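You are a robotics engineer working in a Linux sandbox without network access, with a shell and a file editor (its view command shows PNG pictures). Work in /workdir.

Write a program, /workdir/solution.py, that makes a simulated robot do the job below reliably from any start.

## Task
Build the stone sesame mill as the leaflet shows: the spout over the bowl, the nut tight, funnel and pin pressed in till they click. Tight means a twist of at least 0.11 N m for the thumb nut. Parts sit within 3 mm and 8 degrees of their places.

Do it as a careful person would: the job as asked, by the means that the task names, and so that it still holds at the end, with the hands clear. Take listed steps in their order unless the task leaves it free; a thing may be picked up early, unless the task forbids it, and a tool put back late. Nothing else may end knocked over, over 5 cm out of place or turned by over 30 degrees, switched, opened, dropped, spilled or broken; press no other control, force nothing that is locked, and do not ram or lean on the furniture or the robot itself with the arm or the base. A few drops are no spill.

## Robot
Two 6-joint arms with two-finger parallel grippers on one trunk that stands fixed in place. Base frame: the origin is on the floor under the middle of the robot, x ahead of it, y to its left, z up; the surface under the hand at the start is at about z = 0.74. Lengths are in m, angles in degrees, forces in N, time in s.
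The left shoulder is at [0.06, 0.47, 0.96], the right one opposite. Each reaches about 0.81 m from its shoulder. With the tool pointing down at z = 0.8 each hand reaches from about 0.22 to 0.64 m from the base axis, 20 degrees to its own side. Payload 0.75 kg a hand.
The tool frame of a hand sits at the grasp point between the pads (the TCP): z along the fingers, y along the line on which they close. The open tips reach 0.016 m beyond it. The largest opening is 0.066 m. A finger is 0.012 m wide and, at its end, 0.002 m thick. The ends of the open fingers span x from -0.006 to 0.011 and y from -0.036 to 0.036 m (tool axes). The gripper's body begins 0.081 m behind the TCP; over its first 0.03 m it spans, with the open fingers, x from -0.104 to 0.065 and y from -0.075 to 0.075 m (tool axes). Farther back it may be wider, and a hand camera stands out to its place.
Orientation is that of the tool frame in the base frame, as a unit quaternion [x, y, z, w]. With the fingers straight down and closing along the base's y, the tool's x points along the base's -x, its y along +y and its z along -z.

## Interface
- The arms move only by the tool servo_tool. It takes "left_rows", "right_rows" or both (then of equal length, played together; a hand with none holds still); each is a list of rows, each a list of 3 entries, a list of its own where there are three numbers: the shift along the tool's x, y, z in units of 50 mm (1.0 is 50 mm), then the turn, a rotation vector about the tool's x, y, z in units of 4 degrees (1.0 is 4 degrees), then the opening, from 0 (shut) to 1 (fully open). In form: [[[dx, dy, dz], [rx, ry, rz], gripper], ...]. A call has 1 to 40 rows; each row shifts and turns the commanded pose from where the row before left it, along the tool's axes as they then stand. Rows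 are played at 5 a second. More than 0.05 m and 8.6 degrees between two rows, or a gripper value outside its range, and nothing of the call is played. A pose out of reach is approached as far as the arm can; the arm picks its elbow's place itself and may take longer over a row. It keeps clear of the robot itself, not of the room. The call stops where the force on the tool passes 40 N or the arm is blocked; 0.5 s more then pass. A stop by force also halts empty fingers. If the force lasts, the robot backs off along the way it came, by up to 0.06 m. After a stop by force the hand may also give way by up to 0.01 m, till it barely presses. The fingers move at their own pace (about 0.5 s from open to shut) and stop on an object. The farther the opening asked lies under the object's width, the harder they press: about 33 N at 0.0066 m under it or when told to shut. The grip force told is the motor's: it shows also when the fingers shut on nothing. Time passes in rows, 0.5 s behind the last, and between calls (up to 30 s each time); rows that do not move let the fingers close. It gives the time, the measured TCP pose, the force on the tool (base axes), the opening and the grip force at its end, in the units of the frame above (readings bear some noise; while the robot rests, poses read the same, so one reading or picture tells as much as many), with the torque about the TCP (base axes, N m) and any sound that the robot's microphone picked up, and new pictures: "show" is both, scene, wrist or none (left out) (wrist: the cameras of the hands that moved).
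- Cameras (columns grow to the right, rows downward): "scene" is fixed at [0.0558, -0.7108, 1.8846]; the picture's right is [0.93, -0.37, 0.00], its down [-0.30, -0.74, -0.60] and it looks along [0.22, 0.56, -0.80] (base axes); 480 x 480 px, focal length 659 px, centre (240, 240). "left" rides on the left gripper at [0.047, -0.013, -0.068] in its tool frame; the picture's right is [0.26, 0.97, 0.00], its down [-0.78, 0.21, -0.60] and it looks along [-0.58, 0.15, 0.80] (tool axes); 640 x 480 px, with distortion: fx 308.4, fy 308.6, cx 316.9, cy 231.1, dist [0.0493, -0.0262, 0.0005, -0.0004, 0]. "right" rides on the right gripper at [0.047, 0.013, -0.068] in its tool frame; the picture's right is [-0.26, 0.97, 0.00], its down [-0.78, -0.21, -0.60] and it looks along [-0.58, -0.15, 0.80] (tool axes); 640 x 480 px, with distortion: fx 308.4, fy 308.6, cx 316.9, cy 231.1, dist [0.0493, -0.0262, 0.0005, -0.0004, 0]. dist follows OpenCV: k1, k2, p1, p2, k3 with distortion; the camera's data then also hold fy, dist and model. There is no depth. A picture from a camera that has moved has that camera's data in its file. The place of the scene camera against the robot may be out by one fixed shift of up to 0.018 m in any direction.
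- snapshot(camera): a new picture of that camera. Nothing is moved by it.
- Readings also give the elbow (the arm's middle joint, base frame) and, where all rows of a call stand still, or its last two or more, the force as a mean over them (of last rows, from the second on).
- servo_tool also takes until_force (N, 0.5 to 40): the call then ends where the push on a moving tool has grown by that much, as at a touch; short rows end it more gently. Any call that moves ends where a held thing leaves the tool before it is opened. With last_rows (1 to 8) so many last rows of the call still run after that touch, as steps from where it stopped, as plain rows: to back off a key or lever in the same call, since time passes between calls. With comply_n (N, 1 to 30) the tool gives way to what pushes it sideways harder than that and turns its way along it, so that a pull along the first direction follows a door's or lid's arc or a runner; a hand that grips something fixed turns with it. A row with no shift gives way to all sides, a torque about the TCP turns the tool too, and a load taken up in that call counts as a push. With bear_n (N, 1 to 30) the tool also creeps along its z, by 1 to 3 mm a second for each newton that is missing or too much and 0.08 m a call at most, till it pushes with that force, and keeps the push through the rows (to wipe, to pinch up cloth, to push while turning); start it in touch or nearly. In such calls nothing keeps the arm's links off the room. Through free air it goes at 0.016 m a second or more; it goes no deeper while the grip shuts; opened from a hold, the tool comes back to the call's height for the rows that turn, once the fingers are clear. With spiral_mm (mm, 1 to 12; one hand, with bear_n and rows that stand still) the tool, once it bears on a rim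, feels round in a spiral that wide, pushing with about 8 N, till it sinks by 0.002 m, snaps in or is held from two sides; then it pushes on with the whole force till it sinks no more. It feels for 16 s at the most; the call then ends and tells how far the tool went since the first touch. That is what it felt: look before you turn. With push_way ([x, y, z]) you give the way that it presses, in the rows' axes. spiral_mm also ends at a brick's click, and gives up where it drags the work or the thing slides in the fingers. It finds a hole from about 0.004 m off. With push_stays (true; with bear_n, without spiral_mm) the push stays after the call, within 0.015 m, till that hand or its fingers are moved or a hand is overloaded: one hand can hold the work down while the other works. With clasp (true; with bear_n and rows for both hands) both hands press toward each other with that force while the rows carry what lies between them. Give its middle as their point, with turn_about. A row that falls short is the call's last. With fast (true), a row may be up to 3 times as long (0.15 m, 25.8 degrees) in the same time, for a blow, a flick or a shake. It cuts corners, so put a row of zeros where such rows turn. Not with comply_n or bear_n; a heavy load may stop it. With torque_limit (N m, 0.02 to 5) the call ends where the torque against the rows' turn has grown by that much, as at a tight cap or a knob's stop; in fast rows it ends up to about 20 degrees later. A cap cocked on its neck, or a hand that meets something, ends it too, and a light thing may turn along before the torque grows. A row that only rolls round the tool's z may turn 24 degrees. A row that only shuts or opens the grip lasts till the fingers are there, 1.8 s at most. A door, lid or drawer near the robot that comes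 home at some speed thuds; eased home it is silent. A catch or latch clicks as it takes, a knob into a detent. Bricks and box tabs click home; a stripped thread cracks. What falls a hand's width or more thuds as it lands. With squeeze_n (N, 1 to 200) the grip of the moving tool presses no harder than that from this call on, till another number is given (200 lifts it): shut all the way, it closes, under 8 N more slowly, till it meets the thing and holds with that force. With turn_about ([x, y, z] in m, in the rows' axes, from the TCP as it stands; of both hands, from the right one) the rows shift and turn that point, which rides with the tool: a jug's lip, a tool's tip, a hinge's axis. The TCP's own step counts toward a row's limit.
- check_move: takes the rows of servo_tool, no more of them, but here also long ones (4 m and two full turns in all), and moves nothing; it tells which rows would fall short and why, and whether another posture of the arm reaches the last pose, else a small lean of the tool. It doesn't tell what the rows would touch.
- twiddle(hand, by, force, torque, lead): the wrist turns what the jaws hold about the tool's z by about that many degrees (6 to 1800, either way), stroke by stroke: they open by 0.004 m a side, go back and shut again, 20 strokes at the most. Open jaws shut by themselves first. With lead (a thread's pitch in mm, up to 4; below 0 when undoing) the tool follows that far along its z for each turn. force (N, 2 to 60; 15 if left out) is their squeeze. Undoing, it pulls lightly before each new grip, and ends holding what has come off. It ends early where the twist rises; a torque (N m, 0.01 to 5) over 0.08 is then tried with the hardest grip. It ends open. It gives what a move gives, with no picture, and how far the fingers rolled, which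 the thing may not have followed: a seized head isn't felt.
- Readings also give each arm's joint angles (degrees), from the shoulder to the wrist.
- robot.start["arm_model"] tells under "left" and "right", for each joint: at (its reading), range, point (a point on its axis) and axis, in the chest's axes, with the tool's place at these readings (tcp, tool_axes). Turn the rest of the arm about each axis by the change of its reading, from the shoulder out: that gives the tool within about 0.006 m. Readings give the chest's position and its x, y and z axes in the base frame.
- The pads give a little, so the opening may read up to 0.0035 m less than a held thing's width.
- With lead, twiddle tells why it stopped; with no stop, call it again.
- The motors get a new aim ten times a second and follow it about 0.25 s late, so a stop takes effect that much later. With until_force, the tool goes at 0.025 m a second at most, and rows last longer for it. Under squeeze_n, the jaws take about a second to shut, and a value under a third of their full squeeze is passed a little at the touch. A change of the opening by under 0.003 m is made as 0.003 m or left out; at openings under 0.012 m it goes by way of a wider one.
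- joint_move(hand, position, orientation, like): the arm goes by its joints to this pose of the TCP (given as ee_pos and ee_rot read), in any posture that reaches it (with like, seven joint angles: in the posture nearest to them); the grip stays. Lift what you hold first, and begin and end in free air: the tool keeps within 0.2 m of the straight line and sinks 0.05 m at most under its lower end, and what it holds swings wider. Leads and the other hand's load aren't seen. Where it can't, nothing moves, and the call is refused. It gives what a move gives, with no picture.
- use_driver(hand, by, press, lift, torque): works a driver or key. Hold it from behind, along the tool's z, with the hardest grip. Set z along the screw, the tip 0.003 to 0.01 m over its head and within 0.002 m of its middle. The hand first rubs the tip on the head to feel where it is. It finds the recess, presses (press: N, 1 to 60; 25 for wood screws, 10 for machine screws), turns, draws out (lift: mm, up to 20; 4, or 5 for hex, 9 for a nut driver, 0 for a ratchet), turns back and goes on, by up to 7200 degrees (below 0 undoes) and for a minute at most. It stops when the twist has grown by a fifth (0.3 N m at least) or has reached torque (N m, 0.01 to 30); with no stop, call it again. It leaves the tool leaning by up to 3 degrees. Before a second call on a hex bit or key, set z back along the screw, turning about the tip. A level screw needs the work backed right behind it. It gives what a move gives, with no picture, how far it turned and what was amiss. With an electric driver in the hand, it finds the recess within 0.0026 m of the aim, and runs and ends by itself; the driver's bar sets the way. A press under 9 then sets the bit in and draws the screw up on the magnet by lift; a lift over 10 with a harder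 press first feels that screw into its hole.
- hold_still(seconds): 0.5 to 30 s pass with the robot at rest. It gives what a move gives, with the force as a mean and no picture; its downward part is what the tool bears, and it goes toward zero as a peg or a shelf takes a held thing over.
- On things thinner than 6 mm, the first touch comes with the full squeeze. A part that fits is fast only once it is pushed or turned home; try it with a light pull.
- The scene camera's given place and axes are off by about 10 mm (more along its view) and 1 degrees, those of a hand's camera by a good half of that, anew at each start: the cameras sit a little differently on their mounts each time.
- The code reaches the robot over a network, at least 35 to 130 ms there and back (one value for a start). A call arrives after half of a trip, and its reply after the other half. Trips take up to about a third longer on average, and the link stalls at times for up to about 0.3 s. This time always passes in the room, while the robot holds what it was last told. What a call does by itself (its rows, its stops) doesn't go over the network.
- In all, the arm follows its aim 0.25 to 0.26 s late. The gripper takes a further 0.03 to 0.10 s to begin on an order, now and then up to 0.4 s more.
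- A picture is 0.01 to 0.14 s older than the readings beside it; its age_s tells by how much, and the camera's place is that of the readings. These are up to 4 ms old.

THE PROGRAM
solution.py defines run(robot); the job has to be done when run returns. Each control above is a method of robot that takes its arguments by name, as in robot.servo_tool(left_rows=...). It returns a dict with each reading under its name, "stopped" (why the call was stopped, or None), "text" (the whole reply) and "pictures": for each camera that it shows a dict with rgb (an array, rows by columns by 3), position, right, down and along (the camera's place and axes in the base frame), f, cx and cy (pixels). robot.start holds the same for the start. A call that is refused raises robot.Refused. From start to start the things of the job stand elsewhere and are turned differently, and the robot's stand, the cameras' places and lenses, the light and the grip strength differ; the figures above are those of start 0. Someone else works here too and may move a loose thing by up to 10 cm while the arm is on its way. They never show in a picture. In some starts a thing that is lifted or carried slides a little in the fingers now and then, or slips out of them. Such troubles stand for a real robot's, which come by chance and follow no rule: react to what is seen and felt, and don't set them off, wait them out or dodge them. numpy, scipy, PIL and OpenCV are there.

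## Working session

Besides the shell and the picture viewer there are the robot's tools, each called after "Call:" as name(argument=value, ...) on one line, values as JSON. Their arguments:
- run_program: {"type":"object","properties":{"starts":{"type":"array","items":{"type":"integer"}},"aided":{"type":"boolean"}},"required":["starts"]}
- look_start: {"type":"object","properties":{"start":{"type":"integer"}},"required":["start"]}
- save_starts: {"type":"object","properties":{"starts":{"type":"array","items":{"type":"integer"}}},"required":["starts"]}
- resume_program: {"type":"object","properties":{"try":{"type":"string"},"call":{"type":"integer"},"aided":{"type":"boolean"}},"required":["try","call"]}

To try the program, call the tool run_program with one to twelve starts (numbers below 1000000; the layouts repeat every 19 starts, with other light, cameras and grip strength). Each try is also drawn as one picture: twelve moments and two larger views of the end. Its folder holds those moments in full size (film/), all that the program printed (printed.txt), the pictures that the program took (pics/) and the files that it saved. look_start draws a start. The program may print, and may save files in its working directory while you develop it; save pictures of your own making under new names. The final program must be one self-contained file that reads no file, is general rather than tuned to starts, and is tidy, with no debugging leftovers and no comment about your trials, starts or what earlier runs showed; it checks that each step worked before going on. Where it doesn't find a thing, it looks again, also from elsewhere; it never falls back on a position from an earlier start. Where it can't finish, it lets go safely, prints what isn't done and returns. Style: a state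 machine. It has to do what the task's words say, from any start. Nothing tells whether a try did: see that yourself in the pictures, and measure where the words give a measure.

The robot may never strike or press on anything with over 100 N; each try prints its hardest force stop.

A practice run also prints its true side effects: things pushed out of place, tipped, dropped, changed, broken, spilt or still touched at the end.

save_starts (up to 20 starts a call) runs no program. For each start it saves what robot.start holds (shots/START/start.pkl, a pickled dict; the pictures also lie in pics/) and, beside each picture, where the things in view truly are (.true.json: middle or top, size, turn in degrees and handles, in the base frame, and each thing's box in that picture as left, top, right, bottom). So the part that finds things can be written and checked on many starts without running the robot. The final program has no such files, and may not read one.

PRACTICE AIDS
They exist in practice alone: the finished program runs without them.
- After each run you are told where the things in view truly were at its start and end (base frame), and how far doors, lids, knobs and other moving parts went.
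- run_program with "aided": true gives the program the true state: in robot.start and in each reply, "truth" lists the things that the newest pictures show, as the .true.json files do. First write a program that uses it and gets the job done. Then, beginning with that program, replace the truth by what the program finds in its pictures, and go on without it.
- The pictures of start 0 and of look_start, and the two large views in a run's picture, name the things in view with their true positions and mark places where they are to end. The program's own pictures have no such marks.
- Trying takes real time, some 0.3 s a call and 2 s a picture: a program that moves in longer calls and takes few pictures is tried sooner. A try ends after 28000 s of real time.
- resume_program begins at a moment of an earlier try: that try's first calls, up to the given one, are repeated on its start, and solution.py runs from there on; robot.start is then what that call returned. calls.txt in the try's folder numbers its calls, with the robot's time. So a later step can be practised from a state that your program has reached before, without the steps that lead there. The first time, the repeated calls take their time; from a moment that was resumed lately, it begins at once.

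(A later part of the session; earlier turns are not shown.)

```bash
cd /workdir && wc -l src/*.py && cat w/mk.sh && cat src/80_build.py
```

```text
    32 src/00_head.py
   131 src/10_geom.py
   148 src/20_arm.py
    82 src/30_view.py
   114 src/35_calib.py
   108 src/40_shape.py
    78 src/42_parts.py
   142 src/45_fit.py
   220 src/50_find.py
   124 src/55_scene.py
   236 src/60_plan.py
   118 src/70_work.py
   465 src/80_build.py
  1998 total
#!/bin/bash
cat "$@" > /workdir/solution.py
# ---------------------------------------------------------------- the job

@dataclass(frozen=True)
class Seat:
    """Where a part belongs: on which thing and how far along that one's x and z. From `entry` above that place
    it slides on, and its opening catches within `play`; from `ready` above it, it needs no more carrying (all in mm)."""
    on: Kind
    x: float
    z: float
    entry: float
    play: float
    ready: float = 3.5


# In the leaflet's order. The base's x, and the runner's once it is on, point toward the bowl.
SEATS = {bowl: Seat(base, 110, 22, 4, 2.5), pan: Seat(base, 0, 66, 106, 3.5), bed: Seat(base, 0, 80, 92, 3.5),
         runner: Seat(base, 0, 104, 68, 3.2), collar: Seat(runner, 0, 42, 26, 3.0), nut: Seat(runner, 0, 54, 14, 1.8, 10.5),
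         funnel: Seat(runner, -36, 16.3, 12, 1.8, 8.5), pin: Seat(runner, 36, 16.1, 12, 1.8, 8.5), grip: Seat(pin, 0, 16, 40, 2.2)}
THREAD_PITCH, TIGHT = 1.25 * MM, 0.11
PUSHES = (3, 6, 9, 12, 15, 18, 21, 24, 27, 30)
PATIENCE = 7
# Where to try in turn, in units of a seat's play: along the hand camera's line of sight and across it.
PROBES = [(0, 0), (0, 0), (1, 0), (-1, 0), (0, 1), (0, -1), (2, 0), (-2, 0), (1, 1), (-1, -1), (1, -1), (-1, 1)]


class State(Enum):
    SURVEY = auto()
    FIND_MILL = auto()
    CHOOSE = auto()
    LOCATE = auto()
    PLAN = auto()
    AIM = auto()
    PICK = auto()
    CARRY = auto()
    ENTER = auto()
    LOWER = auto()
    PRESS = auto()
    RELEASE = auto()
    ALIGN = auto()
    TIGHTEN = auto()
    VERIFY = auto()
    RECOVER = auto()
    FINISH = auto()


class Builder(Worker):
    """The state machine. Each state is the method of its name and returns the next state."""

    def __init__(self, robot):
        super().__init__(robot)
        self.robot, self.built, self.troubles, self.mill_moved = robot, [], Counter(), False
        self.kind, self.move, self.arm = None, None, self.arms[0]
        self.alignments, self.clicks_before, self.tight = 0, 0, False

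    def run(self, state=State.SURVEY):
        while state is not None:
            plog(state.name, self.kind.name if self.kind else '', 'n', self.robot.n, 't %.0f' % (time.time() - T0))  # DEV
            checkpoint(self, state)  # DEV
            try:
                state = getattr(self, state.name.lower())()
            except (Trouble, self.robot.Refused) as trouble:
                plog('TROUBLE', trouble)  # DEV
                self.troubles[self.kind] += 1
                state = None if state is State.FINISH else State.RECOVER

    # ---- helpers

    def clicked(self):
        """Whether a click was heard since the part was brought to its seat."""
        return sum(arm.clicks for arm in self.arms) > self.clicks_before

    def seat(self, kind):
        seat = SEATS[kind]
        return self.scene.poses[seat.on] @ upright([seat.x * MM, 0, seat.z * MM])

    def turned_by(self, kind):
        """How far a part is turned about the vertical from the way it belongs."""
        return wrapped(bearing(self.seat(kind).R.T @ self.scene.poses[kind].R[:, 0]), kind.period)

    def shift_mill(self, kind, pose):
        """Puts one piece of the mill at a pose in the scene, and with it the rest. The runner turns by itself."""
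        poses, pieces = self.scene.poses, [base] + self.built
        change = pose @ poses[kind].inverse()
        for piece in pieces:
            rides = kind is base or (kind is runner and pieces.index(piece) >= pieces.index(runner))
            poses[piece] = change @ poses[piece] if rides else poses[piece].moved(pose.p - poses[kind].p if piece is not kind else 0)
        poses[kind] = pose

    def find_base(self, views):
        """Finds the base in pictures of the whole table; returns close ones of it."""
        self.scene.poses.setdefault(base, upright([0, 0, 0]))
        fit = Finder(views, {}).find(base, self.scene.table)
        if fit is None:
            raise Trouble("the base isn't found")
        self.shift_mill(base, fit.pose)
        spindle = fit.pose.place([0, 0, 0.11])
        return [view for arm in self.arms[::-1] for view in self.look(arm, spindle, 0.19, [(-35, 15), (0, 32), (35, 15)])]

    def watch_mill(self):
        """Makes sure that the idle hand's camera still shows the base in its place."""
        fit = self.refit(base, [self.partner(self.arm).snapshot()], freedom(3, 1, 0.2, 2))
        self.mill_moved = not convincing(base, fit) or np.linalg.norm(fit.pose.p - self.scene.poses[base].p) > 6 * MM
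        if self.mill_moved:
            raise Trouble("the base isn't where it was")

    def holding(self):
        return self.move is not None and self.move.held is not None and self.move.arm.width > 4 * MM

    def check_hold(self):
        """Measures how the part lies in the fingers, where it may have slid."""
        arm, taken = self.move.arm, self.move.taken
        if not self.holding():
            raise Trouble(f"the {self.kind.name} has left the fingers")
        view = arm.snapshot()

        def fit_from(guess, slide, tip, searches):
            spread = np.diag(np.r_[np.array([slide, 0.8, slide]) * MM, np.radians([0.8, tip, 0.8])])
            return fit_shape(self.kind.shape, guess, [(view, arm.camera_mount())], np.c_[spread, np.r_[0, 0, 0, 0.04 * guess.axis]], (), searches)

        fit, slid = fit_from(taken, 0.8, 1.5, 1), fit_from(taken, 4, 9, 2)
        plog('   in hand sup %.2f/%.2f' % (fit.support, slid.support), (taken.p * 1e3).round(1), 'moved', ((fit.pose.p - taken.p) * 1e3).round(1), turn_of(fit.pose.R @ taken.R.T).round(1), 'wide', ((slid.pose.p - taken.p) * 1e3).round(1), turn_of(slid.pose.R @ taken.R.T).round(1), 'w %.1f' % (arm.width * 1e3))  # DEV
        if slid.support > fit.support + 0.08:
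            self.move.taken, fit = slid.pose, slid
        KEEP.append((self.kind, view.tool @ fit.pose, [view]))  # DEV
        self.move.held = fit.pose

    def height(self):
        """How far the held part is above its goal."""
        return ((self.move.arm.pose @ self.move.held).p - self.move.goal.p)[2]

    def above(self, height):
        """The tool pose that holds the part so far above its goal."""
        return self.move.goal.moved(height * UP) @ self.move.held.inverse()

    def wiggle(self, height):
        """Rocks the part about its axis and round a small circle while leading it down to a height."""
        phases = np.linspace(0, 2 * np.pi, 25)
        sways = [upright(about_z(np.degrees(3 * phase)) @ [1.5 * MM * np.sin(phase / 2), 0, height], 4 * np.sin(2 * phase))
                 for phase in phases]
        self.move.arm.follow([self.move.arm.joints_for(self.move.goal @ sway @ self.move.held.inverse()) for sway in sways])

    def reach_for(self, arm, grasp, hold):
        """Brings the open fingers to the part where it sits on the mill."""
        kind, self.arm, arm.opening = self.kind, arm, hold.opening
        self.travel(arm, arm.joints_for((self.scene.poses[kind] @ grasp).moved(0.04 * UP)))
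        fit = self.refit(kind, [arm.snapshot()], freedom(1, 1.5, 0.1, 0.1))
        if not convincing(kind, fit, expected=True):
            raise Trouble(f"the {kind.name} isn't where it was")
        self.scene.poses[kind] = fit.pose
        arm.come_down(fit.pose @ grasp, (1.2 if hold.plunge else 1.8) * MM)

    def let_go(self, rise=0.04):
        self.arm.load = 0.0
        if not self.arm.opening:
            self.arm.grip(HOLDS[self.kind].opening)
        self.arm.glide(self.arm.pose.moved(rise * UP), rest=0)

    def securing(self):
        """The state that follows once the part is on its seat."""
        if self.kind is nut and not self.tight:
            return State.TIGHTEN
        return State.PRESS if self.kind in PRESSES and not self.clicked() else State.VERIFY

    def inspect_seat(self):
        """The part's pose if it is on its seat or has got stuck above it, else None."""
        kind, seat, entry = self.kind, self.seat(self.kind), SEATS[self.kind].entry * MM
        views = self.close_ups = self.look_at(self.arm, kind, seat.moved(0.3 * entry * UP), 20)
        fit = max((fit_shape(kind.shape, seat.moved(height * UP), in_room(views), freedom(1.5, 3, 2, 2), self.others(kind, seat))
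                   for height in np.arange(0, entry, 6 * MM)), key=lambda fit: fit.support)
        plog('   on seat sup %.2f' % fit.support, ((fit.pose.p - seat.p) * 1e3).round(1), 'tilt %.1f' % angle_between(fit.pose.axis, UP))  # DEV
        KEEP.append((kind, fit.pose, views))  # DEV
        if not convincing(kind, fit, expected=True):
            return None
        return oriented(kind, fit.pose, in_room(views), self.others(kind, seat)) if kind.period else squared(kind, fit.pose)

    def put_aside(self):
        """Changes the move so that it ends where the part was taken, or on free ground."""
        origin = self.scene.poses[self.kind]
        places = itertools.chain([origin] * int(self.scene.hover(self.kind, origin) < 5 * MM), self.planner.stopovers(self.kind))
        move = next(filter(None, (self.planner.leaving(self.kind, self.move, place) for place in places)), None)
        self.move = replace(move or replace(self.move, goal=origin), to_seat=False)
        return State.CARRY

    # ---- states

    def survey(self):
        """Calibrates the arms from pictures of the table and finds the things on it."""
        scene, views = self.scene, self.overview()
        calibrate(self.arms, views, 10)
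        miss, _ = calibrate(self.arms, views, 0.7)
        if miss > 0.6:
            raise Trouble("the pictures don't agree with each other")
        for arm in self.arms:
            arm.cast = colour_cast([view for view in views if view.arm is arm])
        scene.map_table(Mosaic(views, TABLE_TOP, CELL))
        close = self.find_base(views)
        _, marks = calibrate(self.arms, views + close, 0.7)
        self.shift_mill(base, self.refit(base, close, freedom(2, 2, 0.3, 1), 2).pose)
        scene.map_clutter(marks)
        dumpviews('survey.pkl', self.arms, views + close, points=marks)  # DEV
        finder = Finder(views, {})
        for kind in FIXED[1:] + LOOSE:
            finder.boards = scene.boards
            fit = finder.find(kind, scene.room_for(kind))
            plog('   find', kind.name, finder.log, TRUTH.get(TN.get(kind), {}).get('centre'))  # DEV
            if fit is not None:
                scene.poses[kind] = squared(kind, fit.pose)
        return State.CHOOSE

    def find_mill(self):
        close = self.find_base(self.overview())
        fit = self.refit(base, close, freedom(2, 1, 0.2, 1), 2)
        if not convincing(base, fit):
            raise Trouble("the base isn't found")
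        self.shift_mill(base, fit.pose)
        self.mill_moved = False
        return State.CHOOSE

    def choose(self):
        self.kind, self.move = next((kind for kind in SEATS if kind not in self.built), None), None
        return State.FINISH if self.kind is None else State.FIND_MILL if self.mill_moved else State.LOCATE

    def locate(self):
        """Finds out just how the part lies, wherever it has got to."""
        kind, last, seat, pose = self.kind, self.scene.poses.get(self.kind), self.seat(self.kind), None
        if last is not None and np.hypot(*(last.p - seat.p)[:2]) < 0.02:
            pose = self.inspect_seat()
            if pose is not None and (pose.p - seat.p)[2] < SEATS[kind].ready * MM:
                self.scene.poses[kind] = pose
                return self.securing()
        elif last is not None:
            pose = self.inspect(kind, last, self.move and self.move.arm)
        if pose is None:
            self.scene.poses.pop(kind, None)
            pose = self.search(kind, last and middle_of(kind, last))
        if pose is None:
            self.scene.poses[kind] = seat
            raise Trouble(f"the {kind.name} isn't found")
        self.scene.poses[kind] = pose
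        return State.PLAN

    def plan(self):
        """Chooses arm and grasp. An arm grasps best what it has seen itself."""
        self.planner.whim = 0.1 * self.troubles[self.kind]
        again, self.move = self.move is not None, self.planner.move(self.kind, self.seat(self.kind))
        if self.move is None:
            raise Trouble(f"no grasp takes the {self.kind.name} to its place")
        plog('   move %.1f' % self.move.worth, self.move.arm.side, self.move.to_seat, 'lean %.0f' % angle_between(self.move.grasp.axis, -UP), (self.move.grasp.p * 1e3).round(1))  # DEV
        self.arm = self.move.arm
        if self.close_ups[0].arm is not self.arm and not again:
            return State.LOCATE
        return State.AIM if self.move.to_seat else State.PICK

    def aim(self):
        """Measures the seat with the camera of the hand that will bring the part."""
        kind, move, carrier = self.kind, self.move, SEATS[self.kind].on
        spin = self.seat(kind).inverse() @ move.goal
        fit = self.refit(carrier, self.look_at(move.arm, carrier, self.scene.poses[carrier], 18),
                         freedom(2, 1, 0.2, 4 if carrier is runner else 1), 2)
        if not convincing(carrier, fit):
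            self.mill_moved = True
            raise Trouble(f"the {carrier.name} isn't where it was")
        self.shift_mill(carrier, fit.pose)
        move.goal = self.seat(kind) @ spin
        return State.PICK

    def pick(self):
        kind, move, hold = self.kind, self.move, HOLDS[self.kind]
        arm, pose = move.arm, self.scene.poses[kind]
        rise, arm.opening = self.planner.rise(kind, pose), hold.opening
        self.travel(arm, arm.joints_for((pose @ move.grasp).moved((rise + 0.012) * UP)))
        self.watch_mill()
        arm.glide((pose @ move.grasp).moved(0.032 * UP))
        arm.learn(0.55)
        view = arm.snapshot()
        fit = self.refit(kind, [view], freedom(1.5, 0.7, 0.5, 1))
        if not convincing(kind, fit) or np.linalg.norm(fit.pose.p - pose.p) > 4 * MM:
            raise Trouble(f"the {kind.name} isn't where it was")
        views = [view] + [seen for seen in self.close_ups if seen.arm is arm and np.linalg.norm(fit.pose.p - pose.p) < 2 * MM]
        tool = self.refit(kind, views, freedom(1.5, 0.7, 0.5, 2)).pose @ move.grasp
        arm.come_down(tool, 1.8 * MM)
        view = arm.snapshot()
        taken = view.tool.inverse() @ self.refit(kind, [view] + views, freedom(1.5, 0.7, 0.5, 2)).pose
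        arm.grip(0.0, hold.squeeze)
        st(arm, 'shut')  # DEV
        if not max(hold.width - 8 * MM, 4 * MM) < arm.width < hold.width + 4 * MM:
            raise Trouble(f"the fingers missed the {kind.name}")
        move.held = move.taken = taken.moved([0, -taken.place(move.grasp.p * UP)[1], 0])
        arm.load = hold.weight
        arm.glide(tool.moved(rise * UP), rest=2)
        self.check_hold()
        return State.CARRY

    def carry(self):
        """Brings the part over its goal."""
        kind, arm = self.kind, self.move.arm
        rise = self.planner.rise(kind, self.move.goal) + 0.008
        self.travel(arm, arm.joints_for(self.above(rise)), kind, self.move.held)
        st(arm, 'over')  # DEV
        self.check_hold()
        if not self.move.to_seat:
            return State.LOWER
        self.watch_mill()
        return State.ENTER

    def enter(self):
        """Feels for the seat's opening, a little to one side after another, till the part slides on."""
        kind, move, arm = self.kind, self.move, self.move.arm
        entry, play, goal = SEATS[kind].entry * MM, SEATS[kind].play * MM, move.goal
        self.clicks_before = sum(arm.clicks for arm in self.arms)
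        sight = about_z(bearing(goal.p - (arm.pose @ arm.camera_mount()).p))
        for along, across in PROBES:
            move.goal = goal.moved(sight @ [along * play, across * play, 0])
            arm.come_down(self.above(entry + 5 * MM), 0.7 * play)
            arm.glide(self.above(max(entry - 8 * MM, -3 * MM)), step=0.003, push=1.5)
            st(arm, 'probe %d %d h %.1f' % (along, across, self.height() * 1e3))  # DEV
            if self.height() < max(entry - 3.8 * MM, 1.5 * MM):
                return State.RELEASE if kind is nut else State.LOWER
            arm.glide(self.above(entry + 0.03))
            self.check_hold()
        move.goal = goal
        raise Trouble(f"the {kind.name} doesn't go on")

    def lower(self):
        """Leads the part down till it rests, rocking it where it catches."""
        arm, stuck = self.move.arm, 0
        while self.height() > (3 if stuck else 1) * MM and stuck < 3:
            before = self.height()
            if stuck and self.move.to_seat:
                self.wiggle(max(before - 0.016, -0.008))
            else:
                arm.glide(self.above(max(before - 0.022, -0.005)), step=0.004)
            stuck = stuck + 1 if before - self.height() < 2 * MM else 0
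            st(arm, 'h %.1f stuck %d' % (self.height() * 1e3, stuck))  # DEV
        return State.RELEASE

    def release(self):
        kind, move, arm = self.kind, self.move, self.move.arm
        place = Pose(self.seat(kind).p, move.goal.R) if move.to_seat else move.goal
        self.scene.poses[kind] = place.moved(max(self.height(), 0) * UP)
        arm.load = 0.0
        arm.relax(self.above(self.height() - 1 * MM))
        st(arm, 'eased')  # DEV
        move.held = None
        self.let_go(self.planner.rise(kind, move.goal))
        return self.securing() if move.to_seat else State.CHOOSE

    def align(self):
        """Turns the runner by its boss toward where the hole for the pin faces the bowl."""
        pose, (arm, run) = self.scene.poses[runner], self.planner.stroke(runner)
        span = 10 * (len(run.p) - 1)
        angle = np.clip(self.turned_by(runner), -span, span)
        grasp = run[round((span - angle) / 20)]
        self.reach_for(arm, grasp, HOLDS[runner])
        arm.grip(0.0, 20)
        arc = [self.scene.poses[runner] @ upright([0, 0, 0], -part) for part in np.linspace(0, angle, int(abs(angle) / 5) + 2)]
        arm.follow([arm.joints_for(step @ grasp) for step in arc], twist=-0.1 * np.sign(angle), rest=2)
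        st(arm, 'aligned by %.1f of %.1f' % (angle, self.turned_by(runner)))  # DEV
        self.scene.poses[runner] = Pose(pose.p, arc[-1].R)
        self.let_go()
        return State.VERIFY

    def press(self):
        """Sets a stiff arm on the part and pushes harder and harder till it clicks."""
        hold, (arm, grasp) = PRESSES[self.kind], self.planner.pressing(self.kind)
        plog('   pressing', arm.side, 'lean %.0f' % angle_between(grasp.axis, -UP), arm.joints_for(self.scene.poses[self.kind] @ grasp).round(0))  # DEV
        self.reach_for(arm, grasp, hold)
        if hold.squeeze:
            arm.grip(0.0, hold.squeeze)
        tool = (self.scene.poses[self.kind] @ grasp).moved(-hold.plunge * UP)
        arm.glide(tool, step=0.002)
        for push in PUSHES:
            sunk = (tool.p - arm.pose.p)[2]
            if self.clicked() or sunk > 0.012:
                break
            arm.follow([arm.joints_for(tool.moved(-max(sunk, 0) * UP))], push=push, rest=2)
            st(arm, 'push %d sunk %.1f' % (push, sunk * 1e3))  # DEV
        arm.relax(arm.pose)
        self.let_go()
        if not self.clicked():
            raise Trouble(f"the {self.kind.name} doesn't click")
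        return State.VERIFY

    def tighten(self):
        """Runs the nut down stroke by stroke till it takes the twist asked for.

        The twist is what the hand reads beyond the friction of the same stroke with the nut running free. The
        fingers slip on the nut before the mill turns along; their squeeze is raised only as far as is needed.
        """
        arm, run = self.planner.stroke(nut)
        self.reach_for(arm, run[0], HOLDS[nut])
        plog('   stroke', arm.side, len(run.p))  # DEV
        free, twists, squeeze, step = [], [0.0], 8.0, THREAD_PITCH * (len(run.p) - 1) / len(HEADINGS)
        postures = list(arm.joints_for(self.scene.poses[nut] @ run))
        for number in range(int(0.011 / step) + 12):
            if number:
                arm.grip(0.0, squeeze)
            arm.follow(postures, push=1.5)
            reading = arm.reply[arm.side + "_moment"][2]
            height = (self.scene.poses[nut].p - self.seat(nut).p)[2]
            free += [reading] * int(not number or height > 2.5 * MM)
            twists.append(reading - np.median(free))
            st(arm, 'stroke %d h %.2f twist %.2f squeeze %.0f grip %s yaw %s' % (number, height * 1e3, twists[-1], squeeze, arm.reply[arm.side + '_finger_force'], TRUTH.get('thumb nut', {}).get('yaw')))  # DEV
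            stalled = height < 2.5 * MM and twists[-1] > 0.05
            self.tight = stalled and min(twists[-2:]) > (1.8 if squeeze < 40 else 1.2) * TIGHT
            if self.tight:
                self.let_go()
                return State.VERIFY
            if height < 5.5 * MM and twists[-1] < 1.8 * TIGHT:
                squeeze = max(1.3 * squeeze if stalled else squeeze + 0.3, 11)
            arm.grip(HOLDS[nut].opening)
            self.scene.poses[nut] = pose = self.scene.poses[nut].moved(-step * UP * (number > 0 and not stalled))
            postures = list(arm.joints_for(pose @ run))[-6 if stalled else 0:]
            arm.follow(postures[::-1])
            arm.learn(0.4)
            seen = self.refit(nut, [arm.snapshot()], freedom(0.3, 1.2, 0.1, 0.1))
            if not convincing(nut, seen, expected=True):
                raise Trouble("the thumb nut isn't on the spindle")
            self.scene.poses[nut] = pose.moved(0.4 * (seen.pose.p - pose.p) * UP)
        raise Trouble("the thumb nut doesn't come tight")

    def verify(self):
        """Looks whether the part sits in its place."""
        kind, seat = self.kind, self.seat(self.kind)
        self.scene.poses[kind] = Pose(seat.p, self.scene.poses[kind].R) if kind is runner else seat
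        views = self.look_at(self.arm, kind, seat, 25)
        fit = self.refit(kind, views, freedom(1.5, 3, 1.5, 3), 2)
        truth_rel(self, [kind, runner] if kind in (nut, funnel, pin, grip) else [kind])  # DEV
        if not convincing(kind, fit, expected=True) or np.linalg.norm(fit.pose.p - seat.p) > 3.5 * MM:
            raise Trouble(f"the {kind.name} isn't in its place")
        if kind is runner:
            seen = oriented(kind, fit.pose, in_room(views), self.others(kind, seat))
            self.scene.poses[kind] = seat @ upright([0, 0, 0], bearing(seat.R.T @ seen.R[:, 0]))
            plog('   turned by %.1f' % self.turned_by(runner), 'flecks %.3f' % fleck_depth(seen, in_room(views)))  # DEV
            self.alignments += 1
            if self.alignments > 12:
                raise Trouble("the runner stone doesn't turn")
            if abs(self.turned_by(runner)) > (2 if self.alignments < 5 else 5):
                return State.ALIGN
        self.built.append(kind)
        return State.CHOOSE

    def recover(self):
        """Gets the hand clear after a trouble and takes the step up again, unless it has failed too often."""
        kind, move, arm = self.kind, self.move, self.arm
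        if self.troubles[kind] > PATIENCE:
            return State.FINISH
        if kind is None:
            return State.SURVEY
        if self.holding():
            arm.glide(arm.pose.moved(self.planner.rise(kind, arm.pose @ move.held) * UP))
            return self.put_aside() if move.to_seat else State.CARRY
        if move is not None and move.held is not None:
            lost, move.held = arm.pose @ move.held, None
            self.scene.poses[kind] = lost.moved(-self.scene.hover(kind, lost) * UP)
        if not arm.opening or self.scene.clearance(arm.tool_at([arm.q]), hand_cloud(arm.width))[0] < 0.015:
            self.let_go()
        return State.CHOOSE

    def finish(self):
        for arm in self.arms:
            self.park(arm)
        truth_rel(self, list(SEATS))  # DEV
```

```bash
cd /workdir && cat src/60_plan.py src/70_work.py
```

```text
# ---------------------------------------------------------------- planning grasps and views

HEADINGS = np.arange(0, 360, 10)
PAD_MIDDLE = 3 * MM
SIGHT = unit([-0.42, 0.0, 0.91])


def box_points(x0, x1, half_width, z0, z1):
    axes = [np.linspace(a, b, int(abs(b - a) / 14) + 2) for a, b in ((x0, x1), (-half_width, half_width), (z0, z1))]
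    x, y, z = (grid.ravel() for grid in np.meshgrid(*axes))
    return np.c_[x, y, z][(x == x0) | (x == x1) | (np.abs(y) == half_width) | (z == z0)]


# The gripper's rail, its camera, the bracket opposite the camera and the wrist.
BODY = np.vstack([box_points(-20, 20, 76, -70, -97), box_points(20, 67, 28, -66, -90), box_points(-110, -30, 27, -93, -120)]
                 + [ring(45, z, count=10) for z in (-130, -170, -210)]) * MM


def hand_cloud(width):
    """Points on the fingers and the gripper's body, each with the room that it needs."""
    corners = finger_corners(width, np.array([16.5, 13, 9, 4, -1, -7, -13, -20, -28, -36, -44, -53, -62]))
    corners[..., 1] = np.clip(corners[..., 1], -width / 2 - 0.033, width / 2 + 0.033)
    fingers = np.concatenate([corners, (corners + corners[:, :, [1, 3, 0, 2]]) / 2], 2).reshape(-1, 3)
    return np.vstack([np.c_[fingers, 1 * MM + 0.06 * (16.5 * MM - fingers[:, 2])], np.c_[BODY, np.full(len(BODY), 7 * MM)]])


@dataclass(frozen=True)
class Hold:
    """How a part is held: with the fingers closing across its axis on a band of this width.

    `spots` pair a height on its axis with the tool z that meets it, in mm, the best first;
    `leans` are the angles between axis and fingers; `squeeze` and `weight` are in N. To press, the hand
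    goes down by `plunge` from there, and leaning fingers meet the axis with their leading corners.
    """
    width: float
    spots: tuple
    leans: tuple
    squeeze: float
    weight: float = 0.0
    plunge: float = 0.0

    @property
    def opening(self):
        return min(self.width + 0.011, FULL_OPENING)

    @cached_property
    def grasps(self):
        """Tool poses in the part's frame, by style and heading."""
        styles = [(height * MM * UP, [PAD_MIDDLE + 0.12 * MM * lean * bool(self.plunge), 0, depth * MM], leaning(HEADINGS, lean))
                  for height, depth in self.spots for lean in self.leans]
        return Pose(np.concatenate([spot - axes @ pad for spot, pad, axes in styles]), np.concatenate([axes for *_, axes in styles]))

    @cached_property
    def drawbacks(self):
        """What speaks against each style."""
        return np.array([0.1 * rank + 0.004 * abs(lean) + 0.1 * (lean < 0) for rank in range(len(self.spots)) for lean in self.leans])


STEEP = (0, 10, 20, 28, 35, 40, 45, 50, 55, 60, -15, -28)
FLAT = STEEP + (66, 73, -40, -48, -56)
ANY = FLAT + (85, 100, 115, -70, -90, -110)
HOLDS = {
    bowl: Hold(0.058, ((32, 4), (32, 8)), STEEP, 20, 0.6),
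    pan: Hold(0.0396, ((11.5, 14), (13, 14)), STEEP, 200, 2.5),
    bed: Hold(0.0302, ((32, 13), (33.5, 13)), STEEP, 200, 5.0),
    runner: Hold(0.040, ((36.5, 12), (38.5, 12)), STEEP, 200, 6.0),
    collar: Hold(0.026, ((8, 13), (9.5, 13)), STEEP, 20),
    nut: Hold(0.030, ((10, 11), (12, 13)), STEEP, 20),
    funnel: Hold(0.0334, ((38, 9), (38, 12.5)), ANY, 20),
    pin: Hold(0.010, ((30, 12.5), (34, 14.5), (44, 13.5), (24, 13.5), (6, 13)), ANY, 200),
    grip: Hold(0.0222, ((33, 8), (36, 12)), FLAT, 20),
}
# Friction doesn't bear the push: the open fingers wedge in the funnel's mouth, and slide onto the pin's flange.
PRESSES = {funnel: Hold(0.007, ((51.5, 11),), STEEP, 0, plunge=7 * MM), pin: Hold(0.010, ((22, 14.5), (25, 14.5)), STEEP, 200, plunge=3 * MM)}


@dataclass
class Move:
    """One carrying of a part. `grasp` is the tool in the part's frame; `taken` and `held` are the part in the
    tool's frame, as the fingers shut on it and as it was last seen."""
    worth: float
    arm: Arm
    grasp: Pose
    goal: Pose
    to_seat: bool = True
    taken: Pose = None
    held: Pose = None


def squared(kind, pose):
    """A round part's pose, turned about its own axis so that its y is level."""
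    if kind.period:
        return pose
    return Pose(pose.p, about_z(bearing(pose.axis)) @ about_y(angle_between(pose.axis, UP)))


def spins(kind):
    """The turns about its axis with which a part may be put down. The runner can be turned once it is on."""
    return np.arange(0, 360, 10 if kind is runner else kind.period or 10)


class Planner:
    """Chooses grasps, views and routes. `whim` blurs its ranking, so that what has failed is tried another way."""

    def __init__(self, arms, scene):
        self.arms, self.scene = arms, scene
        self.whim, self.random = 0.0, np.random.default_rng(0)

    def rise(self, kind, pose):
        """How far a part has to be lifted from a pose to be free of all beneath it."""
        points, rest = pose.place(kind.shape.points), self.scene.supposing(kind, None)
        blocked = [lift for lift in np.arange(0.03, 0.16, 0.004) if rest.gaps(points + lift * UP).min() < 0.014]
        return max(blocked, default=0.03) + 0.004

    def merits(self, kind, pose, grasps, hold):
        """How well each arm can take or leave a part at a pose with each grasp; below 0 where it can't.

        A stretched elbow mistakes its own friction for force, the more so under load.
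        """
        rise, hover = self.rise(kind, pose), self.scene.hover(kind, pose)
        pose = pose.moved(-hover * UP) if abs(hover) < 4 * MM else pose
        tools, reach = pose @ grasps, []
        for arm in self.arms:
            low, high = arm.joints_for(tools), arm.joints_for(tools.moved(rise * UP))
            ease = np.minimum(np.minimum(joint_margin(low), joint_margin(high)) / 15,
                              (np.minimum(low, high)[:, 2] - JOINT_LOW[2]) / (25 + 5 * hold.weight))
            reach.append(np.where(np.abs(low - high).max(1) < 50, np.minimum(ease, 1), -1))
        reach = np.array(reach)
        room = np.where(reach.max(0) > 0, 2.5 * MM, -1.0)
        there, gone, wide = self.scene.supposing(kind, pose), self.scene.supposing(kind, None), hand_cloud(hold.opening)
        for scene, cloud, lift in ((there, wide[:16], 0.0), (there, wide[::7], 0.0), (there, wide, 0.0), (there, wide, 0.01),
                                   (there, wide, 0.025), (gone, hand_cloud(hold.width if hold.squeeze else hold.opening), -hold.plunge)):
            chosen = np.flatnonzero(room > 0)
            if len(chosen):
                room[chosen] = np.minimum(room[chosen], scene.clearance(tools[chosen].moved(lift * UP), cloud))
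        merits = 1 + np.sqrt(np.abs(room) / (2.5 * MM)) + np.sqrt(np.abs(reach)) + self.whim * self.random.random(reach.shape)
        return np.where((room > 0) & (reach > 0), merits, -9)

    def options(self, kind, pose, holds=HOLDS):
        """The merits of a part's usual grasps, by arm, style and heading."""
        return self.merits(kind, pose, holds[kind].grasps, holds[kind]).reshape(2, -1, len(HEADINGS))

    def pair(self, kind, taking, leaving, goal):
        """The best move to a goal, given the options at both ends."""
        leaving = np.stack([np.roll(leaving, -spin // 10, 2) for spin in spins(kind)], -1)
        worth = taking[..., None] + leaving - HOLDS[kind].drawbacks[:, None, None]
        worth -= 0.002 * np.abs(wrapped(spins(kind), kind.period or 10))
        arm, style, heading, k = np.unravel_index(worth.argmax(), worth.shape)
        return Move(worth.max(), self.arms[arm], HOLDS[kind].grasps[style * len(HEADINGS) + heading],
                    goal @ upright([0, 0, 0], spins(kind)[k]))

    def stopovers(self, kind):
        """Poses in which a part can be put down for a while."""
        for x, y, _ in self.scene.free_spots(kind):
            for heading in range(0, kind.period or (360 if kind.tilts[0] else 1), 60):
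                pose = resting(kind, about_z(heading) @ about_y(kind.tilts[0]), x, y)
                pose = pose.moved(-self.scene.hover(kind, pose) * UP)
                if self.scene.supposing(kind, None).gaps(pose.moved(0.01 * UP).place(kind.shape.points)).min() > 7 * MM:
                    yield pose

    def move(self, kind, seat):
        """The next move of a part: to its seat, or else to a stopover from which that can be done."""
        taking, leaving = self.options(kind, self.scene.poses[kind]), self.options(kind, seat)
        best = self.pair(kind, taking, leaving, seat)
        for stopover in self.stopovers(kind) if taking.max() > 0 and leaving.max() > 0 else ():
            if best.worth > (3.6 if best.to_seat else 4.2):
                break
            there = self.options(kind, stopover)
            first = self.pair(kind, taking, there, stopover)
            worth = min(first.worth, self.pair(kind, there, leaving, seat).worth - 0.8)
            best = max(best, replace(first, worth=worth, to_seat=False), key=lambda move: move.worth)
        return best if best.worth > 0 else None

    def leaving(self, kind, move, goal):
        """The move changed to end at a goal, for the part as it now lies in the hand, or None."""
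        turns = spins(kind)
        grasps = Pose(np.zeros((len(turns), 3)), about_z(turns)) @ move.held.inverse()
        merits = self.merits(kind, goal, grasps, HOLDS[kind])[self.arms.index(move.arm)] - 0.004 * np.abs(wrapped(turns))
        return replace(move, goal=goal @ upright([0, 0, 0], turns[merits.argmax()])) if merits.max() > 0 else None

    def pressing(self, kind):
        """The arm and the grasp that yield least in pressing a part home."""
        pose, hold, choices = self.scene.poses[kind], PRESSES[kind], []
        for arm, merits in zip(self.arms, self.options(kind, pose, PRESSES) - hold.drawbacks[:, None]):
            for k in np.flatnonzero(merits > 0):
                q = arm.joints_for(pose @ hold.grasps[k])
                choices.append((merits.flat[k] - np.sum((arm.give(q, push=20) / 5) ** 2) - 0.02 * max(55 - q[2], 0), arm, hold.grasps[k]))
        if not choices:
            raise Trouble(f"no hand can press the {kind.name}")
        return max(choices, key=lambda choice: choice[0])[1:]

    def stroke(self, kind):
        """The arm and the run of tool poses, in the part's frame, that turn it farthest clockwise."""
        pose, grasps, count = self.scene.poses[kind], HOLDS[kind].grasps, len(HEADINGS)
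        runs = []
        for arm, options in zip(self.arms, self.options(kind, pose)):
            postures = arm.joints_for(pose @ grasps)
            for style, first in np.argwhere(options > 2.2):
                run = style * count + (first - np.arange(13)) % count
                good = (options.ravel()[run] > 2.2) & (np.abs(np.diff(postures[run], axis=0, prepend=postures[run[:1]])).max(1) < 25)
                run = run[:np.argmin(np.r_[good, False])]
                runs.append((len(run) + 6 * (options.ravel()[run].min() - HOLDS[kind].drawbacks[style]), arm, grasps[run]))
        if not runs:
            raise Trouble(f"no hand can turn the {kind.name}")
        return max(runs, key=lambda run: run[0])[1:]

    def vantages(self, arm, target, distance, wishes):
        """For each wished heading (from the arm's own) and lean, the nearest free tool pose that shows the target."""
        headings, leans, scales = (grid.ravel() for grid in np.meshgrid(np.arange(-90, 91, 10), np.arange(-25, 56, 5), [1, 1.25, 1.6]))
        axes = leaning(bearing(target - SHOULDER[arm.side]) + headings, leans)
        tools = Pose(target - (axes @ (CAMERA_PLACE[arm.side] + distance * scales[:, None] * SIGHT)[..., None])[..., 0], axes)
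        postures = arm.joints_for(tools)
        free = np.flatnonzero((joint_margin(postures) > 3) & (postures[:, 2] > 30))
        free = free[self.scene.clearance(tools[free], hand_cloud(FULL_OPENING)) > 0.018]
        chosen = [free[np.argmin(np.hypot(headings[free] - heading, leans[free] - lean) + 50 * scales[free])]
                  for heading, lean in wishes if len(free)]
        return [tools[k] for k in dict.fromkeys(chosen)]

    def route(self, arm, end, cloud, scene, pace=1.0):
        """Postures that ease from the present one to another, arching over whatever stands between."""
        count = int(1.3 * len(arm.between(arm.goal, end)) / pace) + 2
        shares = (1 - np.cos(np.linspace(0, np.pi, count + 1)))[:, None] / 2
        arch, best = np.sqrt(np.abs(np.sin(np.pi * shares))) * [0, -1, 0, 0, 0, 0], None
        for height in (0, 2, 4, 7, 10, 14, 19, 25):
            postures = arm.goal + shares * (end - arm.goal) + height * arch
            tools = arm.tool_at(postures)
            room = scene.clearance(tools, cloud)
            gone = [np.linalg.norm(tools.p - tools.p[k], axis=1) for k in (0, -1)]
            spare = (room - np.minimum(0.02, np.minimum(room[0] + 0.1 * gone[0], room[-1] + 0.1 * gone[1]))).min()
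            if best is None or spare > best[0]:
                best = spare, postures[1:]
            if spare > -2 * MM:
                break
        return best[1]


# ---------------------------------------------------------------- moving about and looking

# Survey poses of the left hand: x, y, heading, lean and sideways tilt. The right hand's are their mirror images.
SURVEY = [(0.34, 0.19, -15, -20, 5), (0.37, 0.12, 65, -15, 20), (0.49, 0.07, 45, -25, 20), (0.51, 0.25, -80, -15, 0),
          (0.47, 0.52, -90, -20, -15), (0.32, 0.5, -85, -25, -10), (0.4, 0.55, -20, -25, 15), (0.36, 0.45, -10, -25, -20),
          (0.31, 0.44, 20, -15, 25)]
SURVEY_POSTURES = [inverse("left", Pose(np.array([x, y, 1.0]), leaning(heading, lean) @ turn([tilt, 0, 0])))
                   for x, y, heading, lean, tilt in SURVEY]
# An idle hand waits here, out of the way and facing the middle of the table.
PARKED = inverse("left", Pose(np.array([0.27, 0.4, 1.04]), leaning(-58, 28)))


def convincing(kind, fit, expected=False):
    """Small shapes find chance edges more easily than large ones, unless there is only one place to try."""
    return fit.support > (0.22 if expected or kind.shape.radius > 0.025 else 0.34)


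class Worker:
    """Moves the arms through free air and keeps the scene up to date from their cameras."""

    def __init__(self, robot):
        self.arms = [Arm(robot, side) for side in ("left", "right")]
        self.scene = Scene()
        self.planner = Planner(self.arms, self.scene)
        self.close_ups = []

    def partner(self, arm):
        return self.arms[1 - self.arms.index(arm)]

    def nearest(self, point):
        return min(self.arms, key=lambda arm: np.linalg.norm(SHOULDER[arm.side] - point))

    def go(self, arm, posture, kind=None, held=None):
        """Moves an arm to a posture, with a part of this kind in its fingers if one is given."""
        cloud = hand_cloud(max(arm.opening, arm.width))
        if kind:
            cloud = np.vstack([cloud, np.pad(held.place(kind.shape.points), ((0, 0), (0, 1)))])
        if arm.adrift:
            arm.anchor()
        arm.follow(self.planner.route(arm, posture, cloud, self.scene.supposing(kind, None), 0.6 if kind else 1.0), rest=2)
        arm.learn()

    def park(self, arm):
        if np.abs(arm.goal - PARKED * MIRROR[arm.side]).max() > 1:
            arm.opening = FULL_OPENING
            self.go(arm, PARKED * MIRROR[arm.side])

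    def travel(self, arm, posture, kind=None, held=None):
        self.park(self.partner(arm))
        self.go(arm, posture, kind, held)

    def look(self, arm, target, distance, wishes):
        views, arm.opening = [], FULL_OPENING
        for tool in self.planner.vantages(arm, target, distance, wishes):
            with suppress(Stopped):
                self.travel(arm, arm.joints_for(tool))
                views.append(arm.snapshot())
        return views

    def look_at(self, arm, kind, pose, lean):
        size = max(kind.shape.radius, 0.4 * kind.shape.height * (kind in LOOSE))
        return self.look(arm, middle_of(kind, pose), 0.11 + 1.2 * size, [(-35, lean), (35, lean)])

    def overview(self):
        views = []
        for arm, postures in zip(self.arms, (SURVEY_POSTURES, SURVEY_POSTURES[::-1])):
            arm.opening = FULL_OPENING
            for posture in postures:
                self.travel(arm, posture * MIRROR[arm.side])
                views.append(arm.snapshot())
        return views

    def others(self, kind, pose):
        """The things that may hide part of one at this pose."""
        return [(other.shape, place) for other, place in self.scene.poses.items()
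                if other is not kind and other.shape.radius and np.linalg.norm((place.p - pose.p)[:2]) < 0.15]

    def refit(self, kind, views, spread, searches=1):
        pose = self.scene.poses[kind]
        fit = fit_shape(kind.shape, pose, in_room(views), spread, self.others(kind, pose), searches)
        plog('   refit', kind.name, 'sup %.2f n %d' % (fit.support, fit.count), 'moved', ((fit.pose.p - pose.p) * 1e3).round(1), turn_of(fit.pose.R @ pose.R.T).round(1))  # DEV
        KEEP.append((kind, fit.pose, views))  # DEV
        return fit

    def inspect(self, kind, guess, arm=None):
        """Takes a close look at a loose thing; its pose, or None if it isn't there."""
        self.close_ups = self.look_at(arm or self.nearest(guess.p), kind, guess, 5)
        if not self.close_ups:
            return None
        fit = fit_resting(kind, guess, in_room(self.close_ups), self.others(kind, guess), self.scene.hover)
        plog('   inspect', kind.name, self.close_ups[0].arm.side, 'sup %.2f' % fit.support, 'moved', ((middle_of(kind, fit.pose) - middle_of(kind, guess)) * 1e3).round(1), 'tilt %.0f' % angle_between(fit.pose.axis, UP), 'yaw %.1f' % bearing(fit.pose.R[:, 0]), 'flecks %.3f' % fleck_depth(fit.pose, in_room(self.close_ups)) if kind is runner else '', 'hover %.1f' % (1e3 * self.scene.hover(kind, fit.pose)), middle_of(kind, fit.pose).round(4), TRUTH.get(TN[kind], {}).get('centre'), TRUTH.get(TN[kind], {}).get('yaw'))  # DEV
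        KEEP.append((kind, fit.pose, self.close_ups))  # DEV
        return squared(kind, fit.pose) if convincing(kind, fit) else None

    def seek(self, kind, views, allowed):
        """Looks closely at the likeliest places of a loose thing in the views, till it is found."""
        finder, allowed = Finder(views, self.scene.boards), allowed & self.scene.room_for(kind)
        for _ in range(3):
            fit = finder.find(kind, allowed)
            plog('   seek', kind.name, finder.log)  # DEV
            if fit is None:
                return None
            pose = self.inspect(kind, fit.pose)
            if pose is not None:
                return pose
            allowed = allowed & (self.scene.distances(middle_of(kind, fit.pose)) > 0.025)
        return None

    def search(self, kind, near=None):
        """Finds a loose thing that isn't where it was: first round about, then on the whole table."""
        pose = None
        if near is not None:
            spot = np.r_[near[:2], TABLE_TOP]
            views = self.look(self.nearest(spot), spot, 0.26, [(-50, 0), (0, -15), (50, 0), (0, 20)])
            pose = self.seek(kind, views, self.scene.distances(spot) < 0.16) if views else None
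        return pose or self.seek(kind, self.overview(), self.scene.table)
```

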